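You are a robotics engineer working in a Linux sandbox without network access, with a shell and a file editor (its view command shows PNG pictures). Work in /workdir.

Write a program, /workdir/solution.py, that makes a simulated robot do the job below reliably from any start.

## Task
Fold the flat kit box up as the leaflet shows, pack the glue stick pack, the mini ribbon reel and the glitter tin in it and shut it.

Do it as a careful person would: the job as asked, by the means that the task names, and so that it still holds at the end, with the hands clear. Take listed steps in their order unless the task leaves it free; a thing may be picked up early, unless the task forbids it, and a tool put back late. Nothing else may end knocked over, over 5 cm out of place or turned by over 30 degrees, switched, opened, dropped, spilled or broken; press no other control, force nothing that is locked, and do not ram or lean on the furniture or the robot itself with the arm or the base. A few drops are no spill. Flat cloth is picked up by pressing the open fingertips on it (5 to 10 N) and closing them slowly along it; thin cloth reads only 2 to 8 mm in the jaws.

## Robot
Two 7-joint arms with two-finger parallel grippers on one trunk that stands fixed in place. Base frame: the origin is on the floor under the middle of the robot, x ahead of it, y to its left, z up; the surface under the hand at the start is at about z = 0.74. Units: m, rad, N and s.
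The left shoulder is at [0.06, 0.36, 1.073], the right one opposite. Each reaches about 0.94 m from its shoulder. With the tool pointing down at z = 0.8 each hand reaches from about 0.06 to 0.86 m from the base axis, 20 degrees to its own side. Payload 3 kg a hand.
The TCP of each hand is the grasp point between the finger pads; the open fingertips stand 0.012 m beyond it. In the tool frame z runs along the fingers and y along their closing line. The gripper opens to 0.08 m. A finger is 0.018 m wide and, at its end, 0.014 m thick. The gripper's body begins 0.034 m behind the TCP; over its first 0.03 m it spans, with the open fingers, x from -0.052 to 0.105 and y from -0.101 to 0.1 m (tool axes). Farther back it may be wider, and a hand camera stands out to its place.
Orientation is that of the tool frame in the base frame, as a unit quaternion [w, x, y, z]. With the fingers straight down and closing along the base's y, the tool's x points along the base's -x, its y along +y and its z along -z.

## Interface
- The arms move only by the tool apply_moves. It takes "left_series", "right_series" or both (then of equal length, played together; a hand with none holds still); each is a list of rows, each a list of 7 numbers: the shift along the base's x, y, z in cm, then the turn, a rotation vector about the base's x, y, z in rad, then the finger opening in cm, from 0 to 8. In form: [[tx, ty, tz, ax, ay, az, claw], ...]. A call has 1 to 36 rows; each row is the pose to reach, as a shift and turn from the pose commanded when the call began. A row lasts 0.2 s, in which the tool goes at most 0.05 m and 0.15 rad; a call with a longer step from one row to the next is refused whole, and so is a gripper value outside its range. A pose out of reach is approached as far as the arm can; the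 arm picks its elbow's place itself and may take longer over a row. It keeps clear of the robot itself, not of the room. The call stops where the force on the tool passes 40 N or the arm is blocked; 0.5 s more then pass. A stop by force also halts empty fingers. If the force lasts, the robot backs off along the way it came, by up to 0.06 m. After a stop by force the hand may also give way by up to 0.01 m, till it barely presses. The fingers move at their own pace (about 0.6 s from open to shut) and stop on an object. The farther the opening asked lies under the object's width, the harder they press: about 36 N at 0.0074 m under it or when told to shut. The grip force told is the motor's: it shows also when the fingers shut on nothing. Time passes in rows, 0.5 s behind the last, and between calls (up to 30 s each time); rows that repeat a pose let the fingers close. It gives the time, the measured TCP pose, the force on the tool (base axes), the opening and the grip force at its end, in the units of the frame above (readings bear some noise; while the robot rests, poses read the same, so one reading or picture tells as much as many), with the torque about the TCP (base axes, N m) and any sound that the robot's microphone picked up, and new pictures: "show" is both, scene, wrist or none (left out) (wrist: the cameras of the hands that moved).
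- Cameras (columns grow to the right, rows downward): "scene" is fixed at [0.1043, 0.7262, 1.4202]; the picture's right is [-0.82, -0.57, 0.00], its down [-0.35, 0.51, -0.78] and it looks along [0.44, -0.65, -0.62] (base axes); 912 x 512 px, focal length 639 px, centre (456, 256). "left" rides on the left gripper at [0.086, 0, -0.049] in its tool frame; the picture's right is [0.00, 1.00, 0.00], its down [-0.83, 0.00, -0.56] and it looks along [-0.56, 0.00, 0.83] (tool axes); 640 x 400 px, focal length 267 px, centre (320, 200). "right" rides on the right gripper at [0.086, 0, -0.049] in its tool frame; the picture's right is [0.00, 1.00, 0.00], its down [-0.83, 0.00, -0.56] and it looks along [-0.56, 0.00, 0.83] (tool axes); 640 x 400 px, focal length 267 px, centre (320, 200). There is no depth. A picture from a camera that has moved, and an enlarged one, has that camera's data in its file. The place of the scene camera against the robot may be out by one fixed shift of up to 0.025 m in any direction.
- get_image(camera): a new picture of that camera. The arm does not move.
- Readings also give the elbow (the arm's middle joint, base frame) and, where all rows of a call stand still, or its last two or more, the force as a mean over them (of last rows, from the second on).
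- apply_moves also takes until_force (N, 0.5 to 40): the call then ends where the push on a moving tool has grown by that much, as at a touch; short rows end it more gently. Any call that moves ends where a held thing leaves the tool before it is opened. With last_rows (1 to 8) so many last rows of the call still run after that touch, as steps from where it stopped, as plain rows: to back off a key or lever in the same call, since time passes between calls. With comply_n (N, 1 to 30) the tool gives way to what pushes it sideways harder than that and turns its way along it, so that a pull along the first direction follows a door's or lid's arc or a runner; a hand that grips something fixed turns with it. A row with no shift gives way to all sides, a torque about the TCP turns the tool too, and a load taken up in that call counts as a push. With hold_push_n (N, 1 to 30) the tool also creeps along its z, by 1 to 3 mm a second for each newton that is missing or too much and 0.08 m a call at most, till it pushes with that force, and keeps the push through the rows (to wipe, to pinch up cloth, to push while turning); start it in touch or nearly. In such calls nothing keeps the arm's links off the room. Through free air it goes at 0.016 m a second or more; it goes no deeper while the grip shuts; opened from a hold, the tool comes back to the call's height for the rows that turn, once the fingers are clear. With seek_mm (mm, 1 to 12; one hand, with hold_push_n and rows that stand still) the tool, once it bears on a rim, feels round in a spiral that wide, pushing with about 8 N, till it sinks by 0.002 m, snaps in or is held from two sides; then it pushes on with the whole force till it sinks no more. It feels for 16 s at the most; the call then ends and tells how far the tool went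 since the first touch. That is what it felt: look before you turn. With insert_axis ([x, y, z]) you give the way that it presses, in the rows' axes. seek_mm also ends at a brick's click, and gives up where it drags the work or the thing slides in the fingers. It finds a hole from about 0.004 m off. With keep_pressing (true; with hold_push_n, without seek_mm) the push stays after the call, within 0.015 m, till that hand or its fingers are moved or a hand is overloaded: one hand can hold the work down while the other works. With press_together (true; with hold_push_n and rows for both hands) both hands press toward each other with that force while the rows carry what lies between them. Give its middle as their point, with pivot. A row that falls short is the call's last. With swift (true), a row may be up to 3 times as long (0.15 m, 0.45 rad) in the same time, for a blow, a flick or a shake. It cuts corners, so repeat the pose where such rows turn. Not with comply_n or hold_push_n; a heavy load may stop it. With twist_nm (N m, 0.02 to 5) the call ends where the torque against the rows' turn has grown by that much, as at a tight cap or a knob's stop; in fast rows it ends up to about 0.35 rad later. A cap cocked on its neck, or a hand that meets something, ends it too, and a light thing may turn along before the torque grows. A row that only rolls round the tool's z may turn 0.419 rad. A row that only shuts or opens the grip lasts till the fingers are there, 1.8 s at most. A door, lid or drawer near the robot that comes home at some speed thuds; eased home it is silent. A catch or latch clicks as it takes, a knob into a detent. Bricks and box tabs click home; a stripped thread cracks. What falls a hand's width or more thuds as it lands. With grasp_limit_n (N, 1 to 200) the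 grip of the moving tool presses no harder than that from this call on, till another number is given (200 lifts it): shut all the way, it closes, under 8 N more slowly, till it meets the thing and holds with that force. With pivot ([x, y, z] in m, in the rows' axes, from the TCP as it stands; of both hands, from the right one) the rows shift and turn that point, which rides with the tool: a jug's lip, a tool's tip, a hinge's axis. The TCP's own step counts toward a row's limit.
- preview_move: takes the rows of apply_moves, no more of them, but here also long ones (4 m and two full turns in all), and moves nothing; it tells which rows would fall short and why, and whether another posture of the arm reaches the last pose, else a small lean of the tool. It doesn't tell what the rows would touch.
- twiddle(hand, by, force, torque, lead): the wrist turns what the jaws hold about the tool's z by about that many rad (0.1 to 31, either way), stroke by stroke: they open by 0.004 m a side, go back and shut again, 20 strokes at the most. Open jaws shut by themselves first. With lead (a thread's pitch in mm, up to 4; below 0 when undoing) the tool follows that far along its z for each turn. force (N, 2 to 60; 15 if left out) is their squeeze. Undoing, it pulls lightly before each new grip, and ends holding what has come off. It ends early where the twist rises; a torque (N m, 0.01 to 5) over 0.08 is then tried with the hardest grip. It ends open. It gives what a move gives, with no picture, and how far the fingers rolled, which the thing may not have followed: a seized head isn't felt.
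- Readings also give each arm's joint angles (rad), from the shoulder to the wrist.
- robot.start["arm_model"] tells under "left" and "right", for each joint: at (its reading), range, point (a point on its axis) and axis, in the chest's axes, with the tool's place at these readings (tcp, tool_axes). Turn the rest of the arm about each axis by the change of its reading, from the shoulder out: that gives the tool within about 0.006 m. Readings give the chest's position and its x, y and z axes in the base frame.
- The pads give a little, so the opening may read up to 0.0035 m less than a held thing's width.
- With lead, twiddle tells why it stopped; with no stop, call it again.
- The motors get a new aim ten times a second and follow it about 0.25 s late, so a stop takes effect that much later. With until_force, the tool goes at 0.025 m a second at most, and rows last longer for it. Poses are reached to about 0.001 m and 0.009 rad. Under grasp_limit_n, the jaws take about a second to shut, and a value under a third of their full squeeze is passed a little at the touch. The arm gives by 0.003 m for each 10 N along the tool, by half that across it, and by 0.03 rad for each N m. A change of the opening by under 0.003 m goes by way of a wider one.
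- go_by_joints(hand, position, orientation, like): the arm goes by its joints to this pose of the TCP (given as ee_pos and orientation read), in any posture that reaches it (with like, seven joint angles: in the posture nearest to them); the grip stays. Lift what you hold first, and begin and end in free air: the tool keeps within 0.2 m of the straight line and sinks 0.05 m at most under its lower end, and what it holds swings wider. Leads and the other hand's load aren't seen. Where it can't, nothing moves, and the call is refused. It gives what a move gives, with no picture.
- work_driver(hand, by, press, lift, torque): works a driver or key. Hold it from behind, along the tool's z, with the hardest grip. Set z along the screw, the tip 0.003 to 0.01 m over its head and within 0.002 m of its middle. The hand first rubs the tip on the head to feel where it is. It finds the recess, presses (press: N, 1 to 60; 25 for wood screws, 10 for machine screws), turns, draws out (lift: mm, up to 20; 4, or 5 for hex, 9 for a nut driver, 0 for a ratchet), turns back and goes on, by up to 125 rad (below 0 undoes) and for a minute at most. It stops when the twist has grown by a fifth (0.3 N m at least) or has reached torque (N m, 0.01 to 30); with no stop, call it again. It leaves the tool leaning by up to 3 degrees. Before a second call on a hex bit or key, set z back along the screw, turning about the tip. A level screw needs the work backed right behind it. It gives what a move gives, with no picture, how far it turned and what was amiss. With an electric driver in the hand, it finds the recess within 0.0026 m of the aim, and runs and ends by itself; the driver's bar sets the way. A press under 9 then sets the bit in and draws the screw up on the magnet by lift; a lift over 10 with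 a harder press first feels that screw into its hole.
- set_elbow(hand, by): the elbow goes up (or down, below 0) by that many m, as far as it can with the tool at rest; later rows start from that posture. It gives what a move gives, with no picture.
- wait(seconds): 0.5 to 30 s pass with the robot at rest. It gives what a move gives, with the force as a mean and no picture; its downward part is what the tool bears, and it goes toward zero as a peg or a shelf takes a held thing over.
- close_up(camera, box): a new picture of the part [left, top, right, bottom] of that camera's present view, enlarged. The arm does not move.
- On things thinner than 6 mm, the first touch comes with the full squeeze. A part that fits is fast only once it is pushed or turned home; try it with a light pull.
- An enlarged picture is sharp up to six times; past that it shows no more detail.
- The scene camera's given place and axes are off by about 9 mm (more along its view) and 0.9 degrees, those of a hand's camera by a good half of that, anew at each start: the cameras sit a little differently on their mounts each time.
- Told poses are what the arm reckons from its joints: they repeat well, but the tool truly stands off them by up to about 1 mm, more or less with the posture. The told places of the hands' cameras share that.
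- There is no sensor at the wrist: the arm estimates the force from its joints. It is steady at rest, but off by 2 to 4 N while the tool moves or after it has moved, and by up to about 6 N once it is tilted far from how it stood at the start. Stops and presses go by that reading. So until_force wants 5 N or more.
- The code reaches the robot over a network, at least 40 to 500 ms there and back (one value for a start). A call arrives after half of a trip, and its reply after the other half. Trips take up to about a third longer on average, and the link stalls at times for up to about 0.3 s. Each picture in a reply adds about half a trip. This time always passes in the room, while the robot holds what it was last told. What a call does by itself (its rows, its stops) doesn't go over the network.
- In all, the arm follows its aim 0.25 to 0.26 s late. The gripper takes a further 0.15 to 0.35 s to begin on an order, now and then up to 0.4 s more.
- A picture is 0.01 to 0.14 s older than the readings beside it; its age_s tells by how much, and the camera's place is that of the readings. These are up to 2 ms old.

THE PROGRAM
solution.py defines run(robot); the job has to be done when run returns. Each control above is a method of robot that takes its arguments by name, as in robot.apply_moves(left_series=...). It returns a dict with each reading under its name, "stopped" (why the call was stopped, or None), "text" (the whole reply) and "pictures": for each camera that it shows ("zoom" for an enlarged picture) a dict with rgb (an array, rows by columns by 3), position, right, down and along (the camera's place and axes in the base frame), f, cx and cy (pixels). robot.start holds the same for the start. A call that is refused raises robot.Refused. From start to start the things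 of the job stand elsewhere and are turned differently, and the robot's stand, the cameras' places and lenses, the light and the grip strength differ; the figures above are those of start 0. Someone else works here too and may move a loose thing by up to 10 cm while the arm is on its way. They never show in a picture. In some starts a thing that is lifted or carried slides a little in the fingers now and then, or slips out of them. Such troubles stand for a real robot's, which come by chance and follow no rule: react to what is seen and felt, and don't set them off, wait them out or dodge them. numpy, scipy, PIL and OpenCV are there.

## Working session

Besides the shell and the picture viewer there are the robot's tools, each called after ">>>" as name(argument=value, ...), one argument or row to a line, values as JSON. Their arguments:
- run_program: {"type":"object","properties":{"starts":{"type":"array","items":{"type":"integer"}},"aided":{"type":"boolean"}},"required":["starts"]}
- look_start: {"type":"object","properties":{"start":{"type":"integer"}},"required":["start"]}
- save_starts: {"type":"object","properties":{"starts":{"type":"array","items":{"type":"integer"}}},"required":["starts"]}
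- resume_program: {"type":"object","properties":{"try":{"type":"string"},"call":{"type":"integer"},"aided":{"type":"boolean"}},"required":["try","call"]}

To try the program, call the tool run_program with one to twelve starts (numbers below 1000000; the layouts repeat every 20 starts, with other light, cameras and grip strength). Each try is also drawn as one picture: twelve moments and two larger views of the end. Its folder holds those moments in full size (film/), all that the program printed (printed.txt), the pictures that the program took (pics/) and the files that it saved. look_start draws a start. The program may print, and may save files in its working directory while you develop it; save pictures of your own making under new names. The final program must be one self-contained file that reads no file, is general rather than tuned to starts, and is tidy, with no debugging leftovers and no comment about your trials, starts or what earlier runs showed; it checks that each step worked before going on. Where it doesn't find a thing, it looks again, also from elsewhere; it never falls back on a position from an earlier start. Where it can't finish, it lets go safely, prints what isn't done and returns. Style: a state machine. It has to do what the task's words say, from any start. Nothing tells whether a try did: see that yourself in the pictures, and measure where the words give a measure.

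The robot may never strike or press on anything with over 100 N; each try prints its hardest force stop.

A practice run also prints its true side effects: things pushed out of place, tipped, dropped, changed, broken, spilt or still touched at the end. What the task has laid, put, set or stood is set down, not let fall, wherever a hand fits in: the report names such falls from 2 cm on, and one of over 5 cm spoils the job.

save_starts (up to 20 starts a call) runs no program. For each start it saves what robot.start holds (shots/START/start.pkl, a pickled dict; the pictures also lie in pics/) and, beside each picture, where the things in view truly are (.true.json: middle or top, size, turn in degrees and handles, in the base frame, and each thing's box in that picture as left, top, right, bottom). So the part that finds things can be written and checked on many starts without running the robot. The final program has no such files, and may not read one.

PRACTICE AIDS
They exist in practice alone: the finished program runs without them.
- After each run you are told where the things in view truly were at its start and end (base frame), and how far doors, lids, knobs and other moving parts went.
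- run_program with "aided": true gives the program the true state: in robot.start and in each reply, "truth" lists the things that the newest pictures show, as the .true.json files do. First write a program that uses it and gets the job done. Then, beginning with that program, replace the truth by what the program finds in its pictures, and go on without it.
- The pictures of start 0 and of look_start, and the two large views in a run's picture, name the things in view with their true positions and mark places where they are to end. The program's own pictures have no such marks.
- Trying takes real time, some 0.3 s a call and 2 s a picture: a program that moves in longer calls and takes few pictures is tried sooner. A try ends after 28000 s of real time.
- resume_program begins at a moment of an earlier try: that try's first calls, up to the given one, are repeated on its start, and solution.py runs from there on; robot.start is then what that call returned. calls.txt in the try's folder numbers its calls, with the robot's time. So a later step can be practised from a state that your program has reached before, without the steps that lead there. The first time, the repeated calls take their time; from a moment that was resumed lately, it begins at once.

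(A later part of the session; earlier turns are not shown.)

View /tmp/sheet097.png

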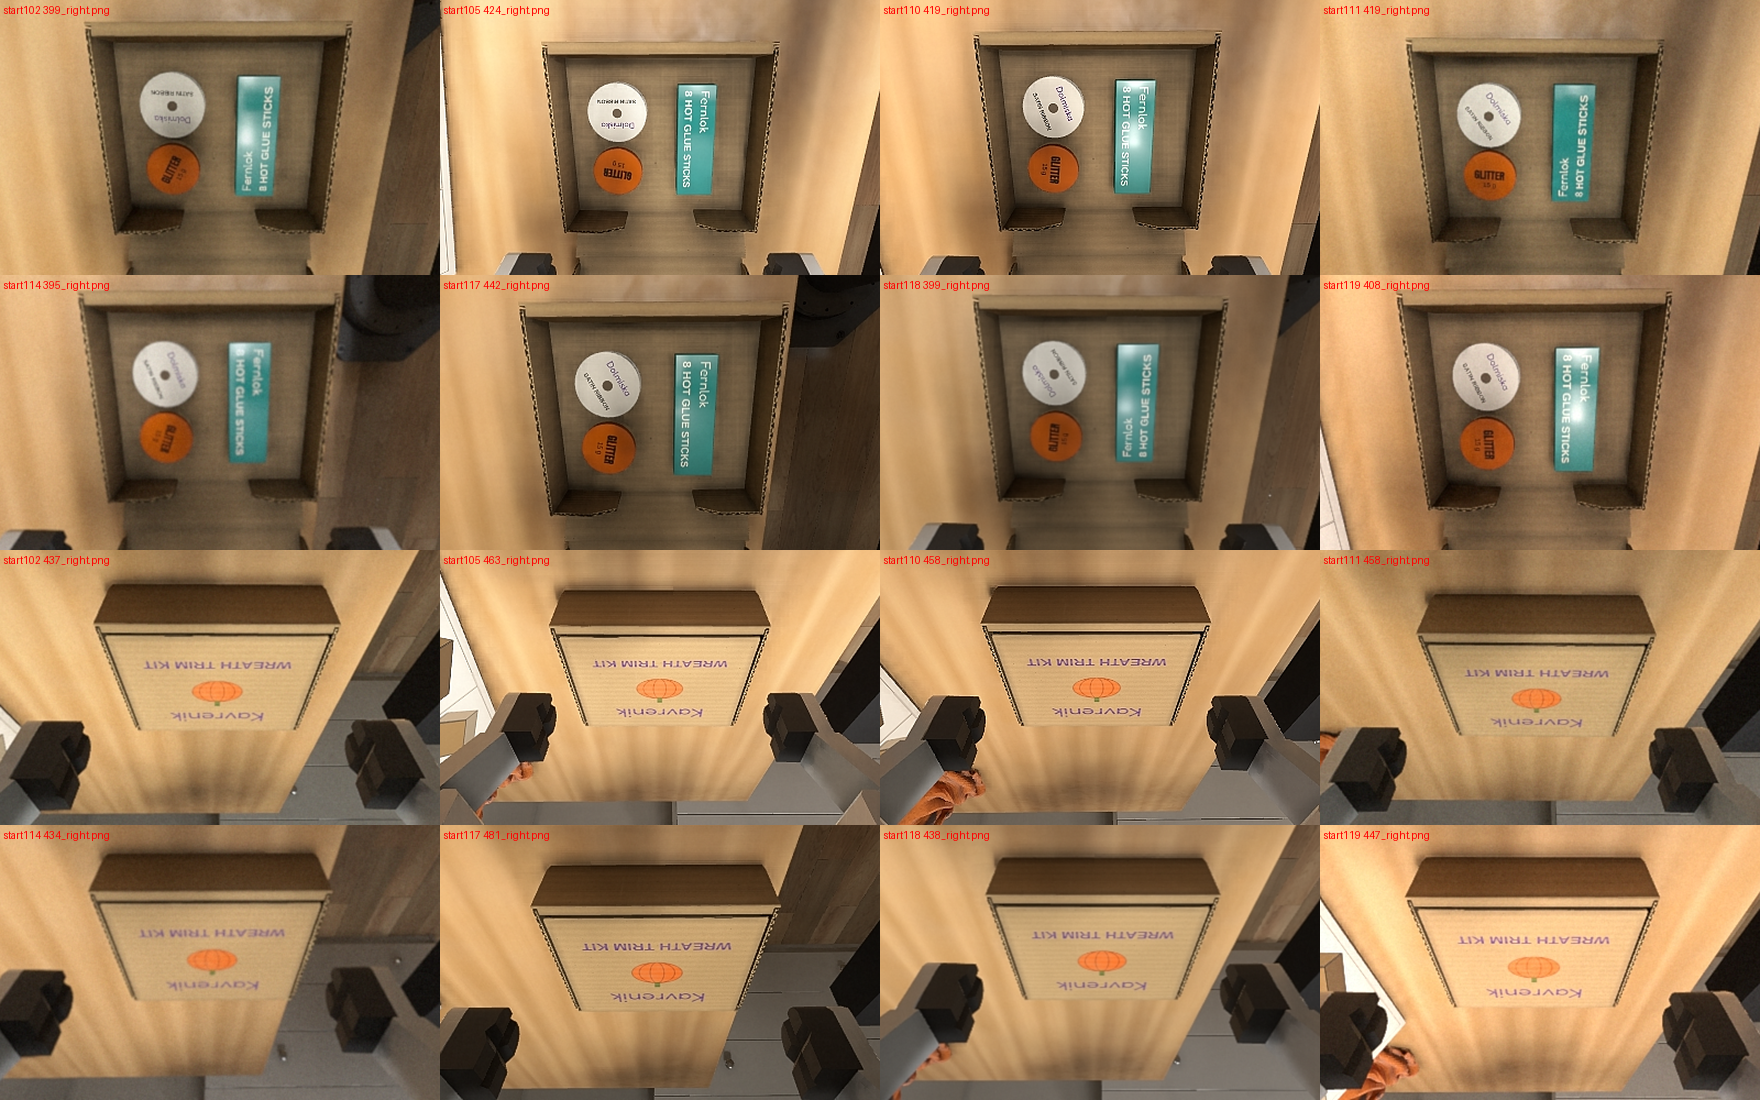

